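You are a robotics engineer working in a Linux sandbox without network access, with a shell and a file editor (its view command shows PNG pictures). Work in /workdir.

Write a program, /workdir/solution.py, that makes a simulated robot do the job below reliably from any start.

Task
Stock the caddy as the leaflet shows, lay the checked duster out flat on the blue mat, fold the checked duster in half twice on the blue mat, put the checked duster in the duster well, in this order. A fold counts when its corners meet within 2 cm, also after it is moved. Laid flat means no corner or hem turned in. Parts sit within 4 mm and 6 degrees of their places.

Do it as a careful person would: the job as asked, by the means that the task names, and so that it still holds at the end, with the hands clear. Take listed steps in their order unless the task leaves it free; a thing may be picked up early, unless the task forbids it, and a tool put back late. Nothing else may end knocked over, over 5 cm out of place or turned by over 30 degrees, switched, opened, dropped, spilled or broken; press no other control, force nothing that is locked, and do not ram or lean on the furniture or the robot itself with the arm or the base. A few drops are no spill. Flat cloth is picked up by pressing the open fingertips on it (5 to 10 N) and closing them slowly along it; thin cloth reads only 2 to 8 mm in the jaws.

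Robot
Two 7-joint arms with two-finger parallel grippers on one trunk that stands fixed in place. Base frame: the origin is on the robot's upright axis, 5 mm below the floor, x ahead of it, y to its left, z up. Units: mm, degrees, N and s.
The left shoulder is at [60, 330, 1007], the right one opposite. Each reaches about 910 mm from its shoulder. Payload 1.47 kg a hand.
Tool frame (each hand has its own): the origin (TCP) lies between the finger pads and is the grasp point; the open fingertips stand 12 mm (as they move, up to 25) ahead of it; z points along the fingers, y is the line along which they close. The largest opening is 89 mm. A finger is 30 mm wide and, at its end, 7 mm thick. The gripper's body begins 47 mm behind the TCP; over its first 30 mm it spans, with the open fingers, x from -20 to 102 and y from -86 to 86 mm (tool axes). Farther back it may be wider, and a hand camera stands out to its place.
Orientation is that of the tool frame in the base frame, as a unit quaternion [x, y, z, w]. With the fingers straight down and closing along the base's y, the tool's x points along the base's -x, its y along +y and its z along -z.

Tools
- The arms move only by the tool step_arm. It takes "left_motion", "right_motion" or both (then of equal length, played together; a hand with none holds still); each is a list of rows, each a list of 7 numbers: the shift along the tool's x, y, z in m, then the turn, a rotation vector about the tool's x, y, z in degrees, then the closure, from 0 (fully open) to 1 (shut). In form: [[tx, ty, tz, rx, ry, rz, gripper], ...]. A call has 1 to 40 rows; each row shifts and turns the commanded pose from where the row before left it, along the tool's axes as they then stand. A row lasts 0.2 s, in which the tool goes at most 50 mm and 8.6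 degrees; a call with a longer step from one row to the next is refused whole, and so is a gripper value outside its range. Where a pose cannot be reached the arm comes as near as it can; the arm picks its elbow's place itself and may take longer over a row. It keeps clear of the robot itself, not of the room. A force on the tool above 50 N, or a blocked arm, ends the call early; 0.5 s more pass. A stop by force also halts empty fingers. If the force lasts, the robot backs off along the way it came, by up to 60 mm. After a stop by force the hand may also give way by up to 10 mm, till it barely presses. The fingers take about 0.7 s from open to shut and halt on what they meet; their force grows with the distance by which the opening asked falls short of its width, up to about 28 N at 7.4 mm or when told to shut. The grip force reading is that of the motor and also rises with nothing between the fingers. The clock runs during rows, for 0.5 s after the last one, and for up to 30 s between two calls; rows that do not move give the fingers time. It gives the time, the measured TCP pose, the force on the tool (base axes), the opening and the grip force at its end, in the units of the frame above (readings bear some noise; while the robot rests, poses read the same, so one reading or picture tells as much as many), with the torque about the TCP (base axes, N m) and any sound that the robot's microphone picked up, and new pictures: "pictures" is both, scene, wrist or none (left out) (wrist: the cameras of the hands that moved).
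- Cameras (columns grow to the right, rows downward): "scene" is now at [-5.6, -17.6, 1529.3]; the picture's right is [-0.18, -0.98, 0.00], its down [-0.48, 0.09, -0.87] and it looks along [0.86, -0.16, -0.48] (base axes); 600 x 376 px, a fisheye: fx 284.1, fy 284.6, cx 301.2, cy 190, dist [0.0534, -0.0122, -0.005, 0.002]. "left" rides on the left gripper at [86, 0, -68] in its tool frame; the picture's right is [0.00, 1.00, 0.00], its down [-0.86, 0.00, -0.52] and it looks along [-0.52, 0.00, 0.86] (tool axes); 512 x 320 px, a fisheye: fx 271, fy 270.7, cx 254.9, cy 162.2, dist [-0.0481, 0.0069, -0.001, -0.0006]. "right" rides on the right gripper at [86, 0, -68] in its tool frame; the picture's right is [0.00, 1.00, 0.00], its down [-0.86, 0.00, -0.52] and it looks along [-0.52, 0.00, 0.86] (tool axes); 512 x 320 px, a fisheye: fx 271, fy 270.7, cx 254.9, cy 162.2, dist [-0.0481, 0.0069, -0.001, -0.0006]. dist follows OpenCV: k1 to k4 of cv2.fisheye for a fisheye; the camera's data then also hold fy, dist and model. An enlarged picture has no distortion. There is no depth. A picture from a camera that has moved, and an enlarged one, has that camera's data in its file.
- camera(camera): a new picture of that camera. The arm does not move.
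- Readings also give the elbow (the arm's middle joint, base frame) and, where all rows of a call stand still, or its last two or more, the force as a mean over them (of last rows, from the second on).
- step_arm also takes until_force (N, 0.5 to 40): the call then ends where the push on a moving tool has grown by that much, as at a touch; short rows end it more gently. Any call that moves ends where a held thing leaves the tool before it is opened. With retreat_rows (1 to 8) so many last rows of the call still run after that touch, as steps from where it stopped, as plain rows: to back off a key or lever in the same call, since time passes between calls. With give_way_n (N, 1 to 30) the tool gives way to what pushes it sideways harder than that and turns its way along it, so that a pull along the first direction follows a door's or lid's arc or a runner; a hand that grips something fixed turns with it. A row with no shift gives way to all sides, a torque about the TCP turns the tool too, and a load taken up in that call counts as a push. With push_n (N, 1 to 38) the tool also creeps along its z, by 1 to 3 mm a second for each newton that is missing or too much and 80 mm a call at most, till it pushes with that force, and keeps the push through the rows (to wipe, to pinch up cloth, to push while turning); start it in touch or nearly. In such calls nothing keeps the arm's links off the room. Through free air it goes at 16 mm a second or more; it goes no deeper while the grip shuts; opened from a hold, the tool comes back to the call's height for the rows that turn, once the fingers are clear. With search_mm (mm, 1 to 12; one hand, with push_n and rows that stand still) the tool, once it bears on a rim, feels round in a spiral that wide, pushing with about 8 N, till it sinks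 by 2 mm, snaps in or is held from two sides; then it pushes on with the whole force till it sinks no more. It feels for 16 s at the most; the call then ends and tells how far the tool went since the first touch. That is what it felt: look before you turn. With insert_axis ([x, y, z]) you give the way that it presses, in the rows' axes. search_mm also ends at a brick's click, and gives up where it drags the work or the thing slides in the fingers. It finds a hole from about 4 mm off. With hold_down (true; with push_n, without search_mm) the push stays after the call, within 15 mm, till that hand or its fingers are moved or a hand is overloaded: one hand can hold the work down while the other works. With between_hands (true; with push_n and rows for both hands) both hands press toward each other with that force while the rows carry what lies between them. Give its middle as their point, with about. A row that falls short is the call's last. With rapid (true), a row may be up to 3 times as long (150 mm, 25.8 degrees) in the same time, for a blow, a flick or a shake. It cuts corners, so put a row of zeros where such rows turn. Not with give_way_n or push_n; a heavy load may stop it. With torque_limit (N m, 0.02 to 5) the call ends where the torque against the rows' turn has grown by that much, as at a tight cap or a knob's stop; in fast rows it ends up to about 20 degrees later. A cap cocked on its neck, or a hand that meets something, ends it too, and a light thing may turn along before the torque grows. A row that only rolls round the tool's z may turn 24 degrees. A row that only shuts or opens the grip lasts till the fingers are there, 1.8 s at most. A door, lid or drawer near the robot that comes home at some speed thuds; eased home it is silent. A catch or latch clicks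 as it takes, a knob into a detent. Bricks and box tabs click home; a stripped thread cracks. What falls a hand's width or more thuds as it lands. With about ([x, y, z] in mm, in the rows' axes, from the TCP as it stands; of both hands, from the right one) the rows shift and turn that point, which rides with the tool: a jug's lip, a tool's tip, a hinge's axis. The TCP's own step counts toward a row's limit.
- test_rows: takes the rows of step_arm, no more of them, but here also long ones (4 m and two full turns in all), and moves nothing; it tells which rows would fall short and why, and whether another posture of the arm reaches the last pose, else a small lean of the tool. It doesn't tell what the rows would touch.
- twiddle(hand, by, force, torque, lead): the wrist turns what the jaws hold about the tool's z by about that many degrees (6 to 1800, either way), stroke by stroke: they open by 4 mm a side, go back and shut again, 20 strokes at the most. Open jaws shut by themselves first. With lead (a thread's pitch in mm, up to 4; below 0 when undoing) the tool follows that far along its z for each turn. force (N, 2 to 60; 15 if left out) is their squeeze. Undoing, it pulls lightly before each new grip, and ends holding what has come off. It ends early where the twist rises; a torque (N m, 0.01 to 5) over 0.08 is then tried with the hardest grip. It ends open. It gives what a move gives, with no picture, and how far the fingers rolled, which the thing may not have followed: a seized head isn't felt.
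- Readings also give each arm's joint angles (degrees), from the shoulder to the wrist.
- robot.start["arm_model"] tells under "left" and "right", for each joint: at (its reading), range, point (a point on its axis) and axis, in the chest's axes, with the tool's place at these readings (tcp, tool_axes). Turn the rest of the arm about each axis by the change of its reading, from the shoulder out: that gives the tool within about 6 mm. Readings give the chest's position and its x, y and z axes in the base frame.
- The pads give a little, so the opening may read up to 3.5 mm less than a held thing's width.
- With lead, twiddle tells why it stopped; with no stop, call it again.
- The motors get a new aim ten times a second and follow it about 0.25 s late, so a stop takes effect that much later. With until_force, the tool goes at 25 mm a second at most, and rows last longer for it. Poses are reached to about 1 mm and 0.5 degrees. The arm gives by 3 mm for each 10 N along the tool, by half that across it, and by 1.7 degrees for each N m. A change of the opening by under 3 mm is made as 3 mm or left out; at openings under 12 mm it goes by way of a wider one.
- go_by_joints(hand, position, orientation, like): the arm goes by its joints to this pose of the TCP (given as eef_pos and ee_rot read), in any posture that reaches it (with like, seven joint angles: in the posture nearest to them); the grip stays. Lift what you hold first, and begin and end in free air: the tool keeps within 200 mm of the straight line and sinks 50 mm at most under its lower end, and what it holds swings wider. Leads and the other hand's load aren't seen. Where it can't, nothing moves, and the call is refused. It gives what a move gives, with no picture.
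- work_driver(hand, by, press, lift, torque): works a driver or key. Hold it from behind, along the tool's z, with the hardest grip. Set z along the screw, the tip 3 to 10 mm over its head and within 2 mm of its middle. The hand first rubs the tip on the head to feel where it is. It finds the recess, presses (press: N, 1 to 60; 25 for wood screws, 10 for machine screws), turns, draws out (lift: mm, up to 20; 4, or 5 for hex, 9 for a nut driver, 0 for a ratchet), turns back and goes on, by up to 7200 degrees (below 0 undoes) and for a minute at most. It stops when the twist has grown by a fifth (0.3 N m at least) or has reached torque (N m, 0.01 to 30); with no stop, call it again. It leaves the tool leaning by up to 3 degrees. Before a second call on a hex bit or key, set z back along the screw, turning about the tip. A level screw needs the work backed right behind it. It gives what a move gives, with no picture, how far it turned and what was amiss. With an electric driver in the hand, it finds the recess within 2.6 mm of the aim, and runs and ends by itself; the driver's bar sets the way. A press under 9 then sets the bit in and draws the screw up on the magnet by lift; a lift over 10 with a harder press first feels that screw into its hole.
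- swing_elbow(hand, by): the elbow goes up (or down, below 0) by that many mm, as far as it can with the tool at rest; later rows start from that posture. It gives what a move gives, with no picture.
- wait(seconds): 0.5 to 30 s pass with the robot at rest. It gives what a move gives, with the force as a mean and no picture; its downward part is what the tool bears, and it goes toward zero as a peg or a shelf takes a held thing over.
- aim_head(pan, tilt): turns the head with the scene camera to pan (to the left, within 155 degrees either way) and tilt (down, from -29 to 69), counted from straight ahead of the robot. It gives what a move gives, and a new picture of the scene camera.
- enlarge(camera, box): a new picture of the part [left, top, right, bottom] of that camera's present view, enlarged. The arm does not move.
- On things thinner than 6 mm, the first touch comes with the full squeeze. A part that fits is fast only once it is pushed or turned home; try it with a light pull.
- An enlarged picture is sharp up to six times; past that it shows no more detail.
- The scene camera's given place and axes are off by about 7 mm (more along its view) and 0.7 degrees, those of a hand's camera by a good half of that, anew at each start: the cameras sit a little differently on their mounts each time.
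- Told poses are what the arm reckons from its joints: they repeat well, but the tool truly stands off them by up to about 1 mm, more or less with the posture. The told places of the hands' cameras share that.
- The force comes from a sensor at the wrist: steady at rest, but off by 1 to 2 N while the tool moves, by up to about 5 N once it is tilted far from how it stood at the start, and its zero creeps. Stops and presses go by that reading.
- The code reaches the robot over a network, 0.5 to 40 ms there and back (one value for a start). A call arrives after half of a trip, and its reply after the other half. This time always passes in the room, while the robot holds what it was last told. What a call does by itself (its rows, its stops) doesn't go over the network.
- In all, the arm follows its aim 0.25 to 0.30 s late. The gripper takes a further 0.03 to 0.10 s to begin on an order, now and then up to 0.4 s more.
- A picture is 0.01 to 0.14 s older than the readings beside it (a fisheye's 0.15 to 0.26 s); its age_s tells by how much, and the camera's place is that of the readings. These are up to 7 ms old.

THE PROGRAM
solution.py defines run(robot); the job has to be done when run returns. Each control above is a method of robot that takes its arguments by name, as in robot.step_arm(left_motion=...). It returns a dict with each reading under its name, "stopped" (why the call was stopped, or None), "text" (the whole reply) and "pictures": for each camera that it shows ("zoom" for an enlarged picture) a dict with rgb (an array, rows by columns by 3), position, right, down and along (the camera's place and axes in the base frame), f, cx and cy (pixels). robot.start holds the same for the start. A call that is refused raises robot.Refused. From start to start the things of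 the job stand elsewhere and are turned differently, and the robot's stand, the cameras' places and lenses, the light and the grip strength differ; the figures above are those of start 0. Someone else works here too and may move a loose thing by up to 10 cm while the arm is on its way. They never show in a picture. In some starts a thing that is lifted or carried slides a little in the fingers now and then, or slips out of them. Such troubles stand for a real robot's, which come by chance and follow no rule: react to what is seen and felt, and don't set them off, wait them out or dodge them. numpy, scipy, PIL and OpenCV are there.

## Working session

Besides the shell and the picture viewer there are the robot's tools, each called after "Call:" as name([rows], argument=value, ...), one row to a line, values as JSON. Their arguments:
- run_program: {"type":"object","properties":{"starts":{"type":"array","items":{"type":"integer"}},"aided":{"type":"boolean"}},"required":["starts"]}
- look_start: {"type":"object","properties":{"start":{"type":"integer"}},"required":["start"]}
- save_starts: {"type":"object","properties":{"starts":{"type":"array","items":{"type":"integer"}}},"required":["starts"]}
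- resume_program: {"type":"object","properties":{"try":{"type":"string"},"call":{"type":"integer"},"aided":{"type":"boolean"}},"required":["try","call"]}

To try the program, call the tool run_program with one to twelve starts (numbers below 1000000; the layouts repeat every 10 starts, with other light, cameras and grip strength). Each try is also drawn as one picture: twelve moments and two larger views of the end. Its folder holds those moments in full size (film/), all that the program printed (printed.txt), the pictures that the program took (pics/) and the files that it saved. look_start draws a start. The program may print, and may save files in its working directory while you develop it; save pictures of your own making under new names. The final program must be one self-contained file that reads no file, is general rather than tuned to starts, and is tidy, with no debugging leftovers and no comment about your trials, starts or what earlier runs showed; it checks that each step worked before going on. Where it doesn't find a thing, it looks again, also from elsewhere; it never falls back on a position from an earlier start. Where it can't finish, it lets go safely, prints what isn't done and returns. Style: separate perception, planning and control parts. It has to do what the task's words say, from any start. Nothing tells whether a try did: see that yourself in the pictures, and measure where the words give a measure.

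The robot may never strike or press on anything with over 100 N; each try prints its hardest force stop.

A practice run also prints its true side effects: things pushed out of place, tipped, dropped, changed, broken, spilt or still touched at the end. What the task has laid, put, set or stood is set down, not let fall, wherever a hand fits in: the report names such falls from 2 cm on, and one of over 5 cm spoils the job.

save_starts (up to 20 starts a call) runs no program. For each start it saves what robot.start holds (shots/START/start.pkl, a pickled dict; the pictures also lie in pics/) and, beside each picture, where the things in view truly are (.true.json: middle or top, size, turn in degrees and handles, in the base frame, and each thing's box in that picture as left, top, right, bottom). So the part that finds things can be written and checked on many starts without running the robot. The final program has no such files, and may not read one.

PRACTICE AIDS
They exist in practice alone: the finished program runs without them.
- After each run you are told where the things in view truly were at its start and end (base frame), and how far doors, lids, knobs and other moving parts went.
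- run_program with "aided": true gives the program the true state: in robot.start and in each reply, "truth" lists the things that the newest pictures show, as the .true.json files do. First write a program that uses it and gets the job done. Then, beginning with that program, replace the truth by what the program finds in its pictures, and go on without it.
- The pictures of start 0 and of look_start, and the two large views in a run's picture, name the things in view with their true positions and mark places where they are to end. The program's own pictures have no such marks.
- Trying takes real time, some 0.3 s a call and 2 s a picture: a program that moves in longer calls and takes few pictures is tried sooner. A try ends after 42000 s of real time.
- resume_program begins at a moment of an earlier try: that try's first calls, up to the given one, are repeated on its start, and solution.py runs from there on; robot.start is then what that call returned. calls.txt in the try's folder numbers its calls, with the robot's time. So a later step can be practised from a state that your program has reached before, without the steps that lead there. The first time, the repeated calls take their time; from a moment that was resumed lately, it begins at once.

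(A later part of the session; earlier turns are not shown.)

```bash
cd /workdir && ls && wc -l src/*.py
```

```text
__pycache__
build.sh
exp
last.sh
lg.sh
lib.py
mk.sh
mksite.py
mont.py
old
ortho.py
pick.py
pics
runs
shots
show.py
sm.sh
solution.py
src
src_040
src_064
start0
tmp
    88 src/dev.py
    85 src/explib.py
   195 src/p1_base.py
   195 src/p2_models.py
   262 src/p3_see.py
   261 src/p4_parts.py
   181 src/p5_cloth.py
   143 src/p6_plan.py
   228 src/p75_clothplan.py
   142 src/p7_partplan.py
   211 src/p8_control.py
    77 src/p90_site.py
   196 src/p92_stock.py
   447 src/p94_duster.py
  2711 total
```

```bash
cd /workdir && cat src/p94_duster.py
```

```text
# ======================================================================================
# The job: the duster
# ======================================================================================

TIP_DEPTH, DEEP_DEPTH, SHARP_CORNER = 19, 28, 19


class ClothHandler:
    """Looks at the duster, pinches it and lets it go."""

    def __init__(self, site):
        self.site, self.arms, self.mat = site, site.arms, site.mat
        self.ahead, self.left = site.mat.R[:, 0], site.mat.R[:, 1]
        sheet = self.look()
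        self.warmth, foot = sheet.warmth, leaflet_foot(sheet.view, self.mat)
        self.relief = site.relief([box.placed(self.mat) for box in leaflet_boxes(foot)])
        # Where its far left corner is to lie (in the mat's frame): as nearly between the arms as the mat allows.
        self.far_hem = min(115, foot - 40)
        self.left_hem = float(np.clip(100 - self.mat.p[1], 100, 215))
        log("foot", foot, self.far_hem, self.left_hem)  # DEV

    def outline_in(self, view):
        return Silhouette(view, self.mat * Pose([-6, -4, 0]), MAT_SIZE / 2 + [7, 10])

    def look(self, hands=HANDS):
        """The duster on the mat, seen from the head with these hands out of the way."""
        self.arms.park({hand: CLEAR_OF_MAT[hand] for hand in hands})
        DEV["tag"] = "s"  # DEV
        sheet = self.outline_in(self.site.cameras.look("scene", self.mat.p, 300))
        log_cloth(self, sheet)  # DEV
        return sheet

    def refind(self, hand, tip, reach=35):
        found = self.outline_in(self.site.cameras.look(hand, tip.p, 65 + reach)).refind(tip, reach)
        if found is None:
            raise Trouble("the duster has been moved")
        return found

    def approach(self, paths):
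        """Moves these hands, while a hand that has nothing to do goes out of their way."""
        idle = {hand: CLEAR_OF_MAT[hand] for hand in HANDS if self.arms.closure[hand] < 1
                and norm(self.arms.pose(hand).p - CLEAR_OF_MAT[hand].p) > 10}
        self.arms.travel({**idle, **paths}, settle=3)

    def peek(self, tip):
        """Finds a tip with the nearer hand's camera from straight above, where its height does not matter."""
        hand = min(HANDS, key=lambda side: abs(norm(tip.p - SHOULDERS[side]) - 650))
        self.arms.closure[hand] = 0.0
        self.approach({hand: peek_pose(hand, tip.p)})
        DEV["tag"] = "peek"  # DEV
        return self.refind(hand, tip)

    def hover(self, pinches):
        for hand, pinch in pinches.items():
            self.arms.closure[hand] = closure_for(pinch.opening)
        self.approach({hand: pinch.pose.shifted(160 * UP) for hand, pinch in pinches.items()})
        self.arms.move({hand: pinch.pose.shifted(PINCH_HOVER * UP) for hand, pinch in pinches.items()}, settle=3)

    def set_down(self, pinches):
        arms = self.arms
        for hand, pinch in pinches.items():
            arms.closure[hand] = closure_for(pinch.opening)
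        arms.move({hand: [pinch.pose.shifted(rise * UP - pinch.shift) for rise in (35, 9)]
                   for hand, pinch in pinches.items()}, speed=90)
        for hand in pinches:
            arms.touch(hand, arms.pose(hand).shifted(-25 * UP), 3, speed=12)

    def stroke(self, pinches, force, opening):
        """Sets the fingertips down and moves them along the cloth to this opening."""
        arms = self.arms
        self.set_down(pinches)
        arms.press_and_grip({hand: pinch.shift for hand, pinch in pinches.items()}, force, opening)
        forces = [arms.force(hand) for hand in pinches]  # DEV
        arms.lift(pinches, 14, 60)
        log("gather" if opening == 0 else "smooth", DEV["n"], [(h, self.mat.local(p.point)[:2], tool_coordinates(h, p.pose)[3:].round(), p.opening, arms.opening(h)) for h, p in pinches.items()], forces)  # DEV

    def gather(self, pinches):
        self.stroke(pinches, 7, 0)

    def take(self, pinches, reach=35):
        """Pinches tips one after the other, each where the hand's camera finds it."""
        self.hover(pinches)
        for hand, pinch in pinches.items():
            for deeper in (0, 4, 9, 16):
                DEV["tag"] = "hover"  # DEV
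                aimed = pinch.aimed_at(self.refind(hand, pinch.tip, reach), deeper)
                self.gather({hand: aimed})
                if self.arms.opening(hand) > DOUBLED_CLOTH:
                    break
                self.arms.move({hand: aimed.pose.shifted(6 * UP)}, speed=60)
                self.arms.grip({hand: aimed.opening})
                self.arms.move({hand: pinch.pose.shifted(PINCH_HOVER * UP)}, speed=120, settle=3)
            else:
                raise Trouble("the duster could not be pinched")

    def release(self, hands):
        self.arms.grip(dict.fromkeys(hands, RELEASE_OPENING))
        self.arms.play(self.arms.rows_along({hand: [self.arms.pose(hand) * Pose(-32 * UP)] for hand in hands}, 50))
        self.arms.lift(hands, 150, 200)

    def lay_down(self, paths, speed):
        """Follows the paths, lets go at their ends and rises."""
        self.arms.move(paths, speed=speed, loaded=True)
        log_truth(self, "down")  # DEV
        self.release(paths)

    def carry(self, pinches, paths, least_opening):
        """Pinches the cloth and lays it down along the paths."""
        self.hover(pinches)
        self.stroke(pinches, 5, 0)
        record(self, "pinched", pinches)  # DEV
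        if min(map(self.arms.opening, pinches)) < least_opening:
            raise Trouble("the fingers did not catch the duster")
        self.lay_down(paths, 90)

    def let_go(self):
        """Lowers whatever the hands still hold onto the mat, opens them and raises them."""
        arms, paths = self.arms, {}
        arms.aims.clear()
        for hand in HANDS:
            if arms.closure[hand] == 1 and arms.opening(hand) > 0.5:
                pose = arms.pose(hand)
                place = self.mat(np.clip(self.mat.local(pose.p), [-120, -200, 35], [self.far_hem, 200, 35]))
                above = at_height(place, max(pose.p[2], place[2]))
                paths[hand] = [within_reach(hand, Pose(p, pose.R)) for p in (at_height(pose.p, above[2]), above, place)]
        if paths:
            arms.play(arms.rows_along(paths, 80))
            self.release(paths)
        arms.grip(dict.fromkeys(HANDS, 30))
        arms.lift([hand for hand in HANDS if arms.pose(hand).p[2] < self.mat.p[2] + 180], 170, 120)


class Spreader(ClothHandler):
    """Turns the heap into a flat square."""

    def spread(self, loose_side=180):
        """Lays the duster out until it lies flat and true; gives its corners. A heap is first taken at loose_side."""
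        for attempt in range(12):
            corners = None
            try:
                sheet = self.fetch()
                if sheet.lies_open():
                    sheet, corners = self.smooth_corners(sheet)
                    if corners and self.suits_folding(sheet, corners, attempt):
                        return sheet, corners
                pinches, yaws = self.take_hem(sheet, corners) or self.draw_out(sheet, loose_side)
                self.lay_out(pinches, yaws, self.stretch(pinches, yaws))
            except Trouble:
                log("TROUBLE", traceback.format_exc().splitlines()[-1])  # DEV
                self.let_go()
            loose_side = 180 + 70 * np.sin(2 * attempt + 1)
        raise Trouble("the duster does not lie flat")

    def fetch(self):
        """Gives the duster on the mat, after bringing it back there if it lies in the well or on the way to it."""
        for _ in range(3):
            sheet = self.look()
            if sheet.share > 0.12 and self.mat.local(sheet.middle)[1] < 190:
                return sheet
            self.arms.park(PARKED)
            frame = self.site.caddy * Pose([-30, -110, 5])
            sheet = Silhouette(self.site.cameras.look("scene", frame.p, 300), frame, (190, 220), 0.72 * self.warmth)
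            self.carry(*plan_fetching(sheet.inner_points(), self.relief), 0.5)
        raise Trouble("the duster does not come back onto the mat")

    def smooth_corners(self, sheet):
        """Measures the corners closely and smooths blunt ones; gives the sheet and, if all of them show, the corners."""
        for tolerances in ((8, -np.inf, -np.inf, 8), (14,) * 4, (np.inf,) * 4):
            try:
                corners = [self.peek(corner) for corner in sheet.corners]
            except Trouble:
                return sheet, None
            log("peek", DEV["n"], [(self.mat.local(t.p)[:2].round(), round(t.bluntness)) for t in corners]); DEV["quad"] = sheet; record(self, "PEEK", corners)  # DEV
            blunt = [corner for corner, tolerance in zip(corners, tolerances) if corner.bluntness > tolerance]
            if not blunt:
                return sheet, corners
            for corner in blunt:
                how = DEV["how"] = DEV["rng"].choice(["pat", "both"]); DEV["at"] = corner.p; record(self, "before", None)  # DEV
                if how == "both": self.smooth(corner); corner = self.peek(corner); record(self, "smoothed", None)  # DEV
                self.pat(corner)
                log_truth(self, "patted"); record(self, "patted", None)  # DEV
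            sheet = self.look()

    def smooth(self, corner):
        """Strokes a corner outward with opening fingers, if a hand can get there."""
        start = corner.p + 30 * corner.inward
        options = [option for hand in HANDS for option in smoothing_options(hand, start, -corner.inward, self.relief)]
        if options:
            strokes = choose([options])
            self.hover(strokes)
            self.stroke(strokes, 5, SMOOTHING_SPAN)
            self.arms.lift(strokes, 150, 200)

    def pat(self, corner):
        """Pushes a tip that stands up outward and presses it down, if a hand can get there."""
        options = [option for hand in HANDS for option in patting_options(hand, corner, self.relief)]
        if options:
            (hand, pat), = choose([options]).items()
            self.hover({hand: pat})
            path = [pat.pose.shifted(rise * UP - back * pat.shift) for rise, back in ((35, 1), (9, 1), (8, 0))]
            self.arms.move({hand: path}, speed=60)
            self.arms.press(hand, 6)
            self.arms.lift([hand], 150, 200)

    def suits_folding(self, sheet, corners, leniency):
        places = self.mat.local([corner.p for corner in sheet.corners])
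        log("misfit", fold_misfit(places), fold_misfit(np.array([c.p for c in corners])))  # DEV
        return (max(corner.bluntness for corner in corners) <= SHARP_CORNER and fold_misfit(places) < 10 + leniency
                and np.all(np.abs(places[:, :2]) < MAT_SIZE / 2 + 3) and abs(heading(places[2] - places[3])) < 15)

    def draw_out(self, sheet, side):
        """Lifts the heap by its tip on this side and trails it across the mat; the left hand takes the trailing end."""
        pinches = choose([tip_options("right", sheet.extreme(toward(side)), DEEP_DEPTH, self.relief)])
        stations = [(pinches["right"].point + 180 * UP, pinches["right"].yaw),
                    *((self.mat([-60, y, z]), -30) for y, z in ((190, 390), (165, 340), (20, 150), (-60, 85)))]
        path = plan_route(pinches, {"right": stations}, self.relief)["right"]
        self.take(pinches, reach=60)
        self.arms.move({"right": path[:2]}, speed=180, settle=4)
        self.arms.move({"right": path[2:]}, speed=140)
        tail = self.look(["left"]).extreme(self.left)
        left = choose([tip_options("left", tail, DEEP_DEPTH, self.relief), [Option("right", path[-1], 0)]],
                      rises=(0, PINCH_HOVER, 160))["left"]
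        self.take({"left": left}, reach=60)
        return {"left": left, **pinches}, {"left": -45, "right": 45}

    def take_hem(self, sheet, corners):
        """Pinches the two tips that most likely are the ends of a hem, if there are any within reach.

        Gives the pinches and how each is to be turned. Once all corners show, the blunter ones are left to trail.
        """
        if sheet.share < 0.42:
            return None
        if corners:
            pairs = [(-(a.bluntness + b.bluntness) / 30, (a, b)) for a, b in zip(corners, corners[1:] + corners[:1])]
        else:
            pairs = [(sheet.hem_likeness(a, b), (a, b)) for a, b in itertools.combinations(sheet.tips(), 2)
                     if norm(a.p - b.p) > 130]
        plans = []
        for merit, pair in sorted(pairs, key=lambda scored: -scored[0])[:5]:
            for tips in (dict(zip(HANDS, pair)), dict(zip(HANDS, pair[::-1]))):
                line = unit(tips["left"].p - tips["right"].p)
                face = np.sign(np.cross(line, sheet.middle - tips["right"].p)[2])
                goals = {hand: Tip(self.mat([self.far_hem, y, 0]), face * unit(-self.ahead + side * self.left))
                         for hand, y, side in (("left", self.left_hem, -1), ("right", self.left_hem - DUSTER_SIZE, 1))}
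                if line @ self.left > -0.3:
                    with contextlib.suppress(Trouble):
                        pinches = choose([tip_options(hand, tip, TIP_DEPTH if tip.trueness > 0.55 else DEEP_DEPTH,
                                                      self.relief, goals[hand]) for hand, tip in tips.items()],
                                         rises=(0, -PINCH_HOVER))
                        cost = sum(pinch.cost for pinch in pinches.values()) / 500 - 0.1 * line @ self.left
                        plans.append((merit - cost, pinches, goals))
                        log("   pair", [(self.mat.local(t.p)[:2].round(), t.trueness) for t in tips.values()], merit, cost)  # DEV
        if not plans:
            return None
        _, pinches, goals = max(plans, key=lambda plan: plan[0])
        self.take(pinches, reach=50)
        return pinches, {hand: pinches[hand].yaw_for(goal.inward, goal.p) for hand, goal in goals.items()}

    def stretch(self, pinches, yaws):
        """Lifts the cloth and draws the hands apart until it is taut; gives the width between them."""
        held = {hand: self.arms.pose(hand)(pinch.pose.local(pinch.point)) for hand, pinch in pinches.items()}
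        slack = np.clip(norm(held["left"] - held["right"]), 130, 215)
        stations = {}
        for hand, y in (("left", 185), ("right", 185 - slack)):
            low, high = at_height(held[hand], self.mat.p[2] + 110), self.mat([-80, y, 310])
            yaw = tool_coordinates(hand, self.arms.pose(hand))[3]
            stations[hand] = [(low + share * (high - low), yaw + share * (yaws[hand] - yaw)) for share in (0.1, 0.5, 1)]
        paths = plan_route(pinches, stations, self.relief)
        self.arms.move(paths, speed=160, loaded=True)
        self.arms.touch("right", paths["right"][-1].shifted((slack - 420) * self.left), 2.5)
        width = norm(self.arms.pose("left")([0, 0, 25]) - self.arms.pose("right")([0, 0, 25]))
        log("width", width, self.arms.force("right"), [self.arms.opening(h) for h in HANDS])  # DEV
        if min(map(self.arms.opening, HANDS)) < 1:
            raise Trouble("the duster slipped out of the fingers")
        return width

    def lay_out(self, pinches, yaws, width):
        """Lets the cloth hang in front of the table and draws it over the edge onto the mat."""
        inset = norm(pinches["left"].point - pinches["left"].tip.p) / np.sqrt(2)
        end = self.far_hem - inset - np.interp(width, (285, 335), (0, 45))
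        left = min(max(self.left_hem - inset, width - 205), 195)
        stations = {hand: [(self.mat([x, left + offset, z]), yaws[hand])
                           for x, z in ((-250, 295), (-250, 200), (-150, 90), (end - 40, 22), (end, 4))]
                    for hand, offset in (("left", 0), ("right", 4 - width))}
        self.lay_down(plan_route(pinches, stations, self.relief), 140)


class Folder(Spreader):
    """Folds the duster: takes its near hem over the table's edge, turns it over and lays that hem on the other one."""

    def shove(self, points, motions, opening):
        """Presses open fingers on the cloth at these points, from left to right, and slides it through the motions."""
        crews = [[hand] for hand in HANDS] if len(points) == 2 else [HANDS]
        presses = choose([[press for hand in crew for press in shoving_options(hand, point, self.left, opening, motions, self.relief)]
                          for crew, point in zip(crews, points)])
        self.hover(presses)
        self.set_down(presses)
        self.arms.wipe({hand: [motion * self.arms.pose(hand) for motion in motions] for hand in presses}, 3)
        log("slid", [(h, p.tilt, self.arms.force(h)) for h, p in presses.items()])  # DEV
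        self.arms.lift(presses, 30, 60)
        self.arms.lift(presses, 170, 200)
        return self.look()

    def turn_left(self, sheet, goal):
        """Slides the cloth to goal with a quarter turn, where its corners stay on the mat meanwhile."""
        first, second, third, fourth = (corner.p for corner in sheet.corners)
        middle, spin = (first + second + third + fourth) / 4, 180 - heading(third - second + fourth - first) + self.mat.yaw
        room = MAT_SIZE / 2 + 5 - norm(third - first) / 2
        pivot = self.mat([*np.clip(self.mat.local(goal)[:2], -room, room), 0])
        stations = ((pivot, spin / 20), (pivot, spin / 2), (pivot, spin * 0.9), (goal, spin))
        return self.shove([middle], [displacement(middle, *station) for station in stations], 80)

    def push_over_edge(self, sheet):
        """Slides the cloth until its near hem juts out over the table's edge; gives that hem's ends."""
        right, far_right, far_left, left = (corner.p for corner in sheet.corners)
        middle, along = (right + left) / 2, unit(left - right)
        goal = self.mat([TABLE_EDGE - OVERHANG, self.mat.local(middle)[1], 0])
        motion, inward = displacement(middle, goal, heading(self.left) - heading(along)), np.cross(along, UP)
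        if norm(left - right) > 200:
            slid = self.shove([left + 60 * inward - 50 * along, right + 60 * inward + 50 * along], [motion], 60)
        else:
            slid = self.shove([middle + 75 * inward], [motion], 80)
        log("slid off", [slid.corners[k].p - motion(p) for k, p in ((1, far_right), (2, far_left))])  # DEV
        if max(norm(slid.corners[1].p - motion(far_right)), norm(slid.corners[2].p - motion(far_left))) > 20:
            raise Trouble("the duster did not slide as it should")
        return {"left": self.mat.local(motion(left)), "right": self.mat.local(motion(right))}

    def scoop(self, grips, layers):
        """Raises the lower fingers under the jutting hem at these places and shuts the upper ones on it."""
        arms, hands = self.arms, list(grips)
        for hand, grip in grips.items():
            arms.closure[hand] = closure_for(SCOOP_OPENING)
            if not arms.swing(hand, level_pose(hand, self.mat, grip + [60, 40 * OUTWARD[hand], 220], 60), LEVEL_JOINTS):
                raise Trouble("the hands cannot get to the table's edge")
        joints(self, "bent")  # DEV
        arms.move(level_paths(self.mat, grips, [(-24, 60)], SCOOP_OPENING), speed=150, settle=0)
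        for _ in range(3):
            places = {hand: grips[hand] for hand in hands}
            arms.closure.update(dict.fromkeys(hands, closure_for(SCOOP_OPENING)))
            arms.move(level_paths(self.mat, places, [(-24, 15), (-24, -24), (0, -24)], SCOOP_OPENING), speed=60)
            joints(self, "low"); wrists(self, "under")  # DEV
            arms.move(level_paths(self.mat, places, [(-1, -8), (0, 3)], SCOOP_OPENING), speed=30, settle=1)
            wrists(self, "scooped")  # DEV
            arms.move_and_grip(level_paths(self.mat, places, [(0, 3)]), 0, 12)
            wrists(self, "shut")  # DEV
            hands = [hand for hand in grips if not -0.4 < arms.opening(hand) - LAYER * layers < 2.5]
            if not hands:
                return
            arms.grip(dict.fromkeys(hands, 25))
        raise Trouble("the fingers did not catch the hem")

    def trailed_corner(self, hand, y):
        """Where the hand's camera finds the corner that lies below it, in the mat's frame."""
        DEV["tag"] = "aim"  # DEV
        view = self.site.cameras.look(hand, self.mat([TRAILED_HEM + 15, y, 0]), 80)
        sheet = Silhouette(view, self.mat * Pose([TRAILED_HEM + 25, y - OUTWARD[hand] * 15, 0]), (70, 55))
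        corner = self.mat.local(sheet.corners[0 if hand == "right" else 3].p)
        log("trailed", view.number, corner, sheet.share)  # DEV
        if norm(corner - [TRAILED_HEM, y, 0]) > 45:
            raise Trouble("the lower half did not come to lie flat")
        return corner

    def fold(self, sheet, layers, insets):
        """Folds the cloth in half with the crease on the far side; the hands hold it so far from its sides."""
        arms, mat = self.arms, self.mat
        held = self.push_over_edge(sheet)
        grips = {hand: vec(SCOOP_X, held[hand][1] - OUTWARD[hand] * inset, 0) for hand, inset in zip(HANDS, insets)}
        self.scoop(grips, layers)
        lanes = {hand: grip * [0, 1, 0] for hand, grip in grips.items()}
        arms.move(level_paths(mat, lanes, TURNOVER[:4]), speed=110, loaded=True)
        joints(self, "hang")  # DEV
        arms.move(level_paths(mat, lanes, TURNOVER[4:]), speed=90, loaded=True)
        joints(self, "far")  # DEV
        arms.move(level_paths(mat, lanes, [(TRAILED_HEM + 70, 65, 62)]), speed=70, loaded=True, settle=3)
        places = matching_places(grips, held, {hand: self.trailed_corner(hand, held[hand][1]) for hand in HANDS})
        log("places", grips, held, places, cloth_truth(mat))  # DEV
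        arms.move(level_paths(mat, places, [(19, 26), (1, 14)]), speed=70, loaded=True)
        wrists(self, "down")  # DEV
        if min(map(arms.opening, HANDS)) < 1:
            raise Trouble("the duster slipped out of the fingers")
        arms.grip(dict.fromkeys(HANDS, 14))
        arms.move(level_paths(mat, places, [(-35, 26)]), speed=70, settle=0)
        arms.move(level_paths(mat, places, [(-20, 200, 62)]))
        joints(self, "up")  # DEV
        return self.look()

    def fold_twice(self, sheet):
        """Leaves a square with the duster's four corners at the near right."""
        strip = self.fold(sheet, 1, (34, 34))
        record(self, "F1", strip)  # DEV
        if not (0.46 < strip.share < 0.6 and strip.raggedness() < 18):
            raise Trouble("the first fold went wrong")
        strip = self.turn_left(strip, self.mat([-35, np.clip(-60 - self.mat.p[1], 0, 160), 0]))
        record(self, "TURNED", strip)  # DEV
        square = self.fold(strip, 2, (16, 28))
        record(self, "F2", square)  # DEV
        if not (0.22 < square.share < 0.32 and square.raggedness() < 18):
            raise Trouble("the second fold went wrong")
        return square


class Duster(Folder):
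    """Stows the folded duster."""

    def view_from_above(self, hand, point):
        self.arms.closure[hand] = 0.0
        self.approach({hand: peek_pose(hand, point)})
        DEV["tag"] = "top"  # DEV
        return self.site.cameras.look(hand, point, 150)

    def height_at(self, hand, corner, depths):
        """How high the fingertips come to stand on the layers so far within a corner."""
        pose = probing_pose(hand, corner, depths)
        self.arms.move({hand: [self.arms.pose(hand).shifted(18 * UP), pose.shifted(24 * UP), pose.shifted(12 * UP)]}, speed=90, settle=1)
        return self.arms.press(hand, 5) - pose.p[2]

    def corners_meet(self, hand, corner):
        self.arms.closure[hand] = 1.0
        self.approach({hand: probing_pose(hand, corner, (0, 0)).shifted(60 * UP)})
        DEV["probes"] = [(d, self.height_at(hand, corner, d), self.arms.force(hand)[2]) for d in ((45, 45), (28, 28), (22, 22), (16, 16), (10, 10), (10, 22), (22, 10), (16, 28), (28, 16), (10, 34), (34, 10), (22, 34), (34, 22), (4, 28), (28, 4), (-12, -12))]  # DEV
        self.arms.lift([hand], 150, 200)
        self.arms.closure[hand] = 0.0

    def stow(self, square):
        """Takes the four corners together over the table's edge, and trails the cloth behind them into the well."""
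        arms, mat = self.arms, self.mat
        tip, middle = square.corners[0].p, (square.corners[0].p + square.corners[2].p) / 2
        way = -20
        way = DEV["v1"] = DEV["rng"].choice([0, -22]); log("way", way)  # DEV
        grip, spin = vec(SCOOP_X, 125, 0), wrap(mat.yaw + way - heading(middle - tip))
        pivot = grip + (TRAILING_RADIUS + 8) * toward(way)
        self.shove([middle], [displacement(tip, mat([x, grip[1], 0]), spin) for x in (-185, TABLE_EDGE - CORNER_OVERHANG)], 70)
        self.scoop({"left": grip}, 4)
        turning, rising = plan_uprighting(grip, pivot, mat)
        arms.move(turning, speed=70)
        arms.raise_elbow("left")
        joints(self, "elbow")  # DEV
        arms.move(rising, speed=70)
        joints(self, "flip"); log_truth(self, "flip")  # DEV
        if arms.flipped("left"):
            arms.lift(["left"], 50, 70)
            arms.swing("left", arms.pose("left"), UPRIGHT_JOINTS)
        self.lay_down(plan_stowing(pivot, arms.pose("left"), self.site.caddy, self.relief), 80)
        square = Silhouette(self.view_from_above("left", self.site.caddy.p), self.site.caddy, (WELL_SIZE / 2,) * 2)
        record(self, "WELL", square)  # DEV
```

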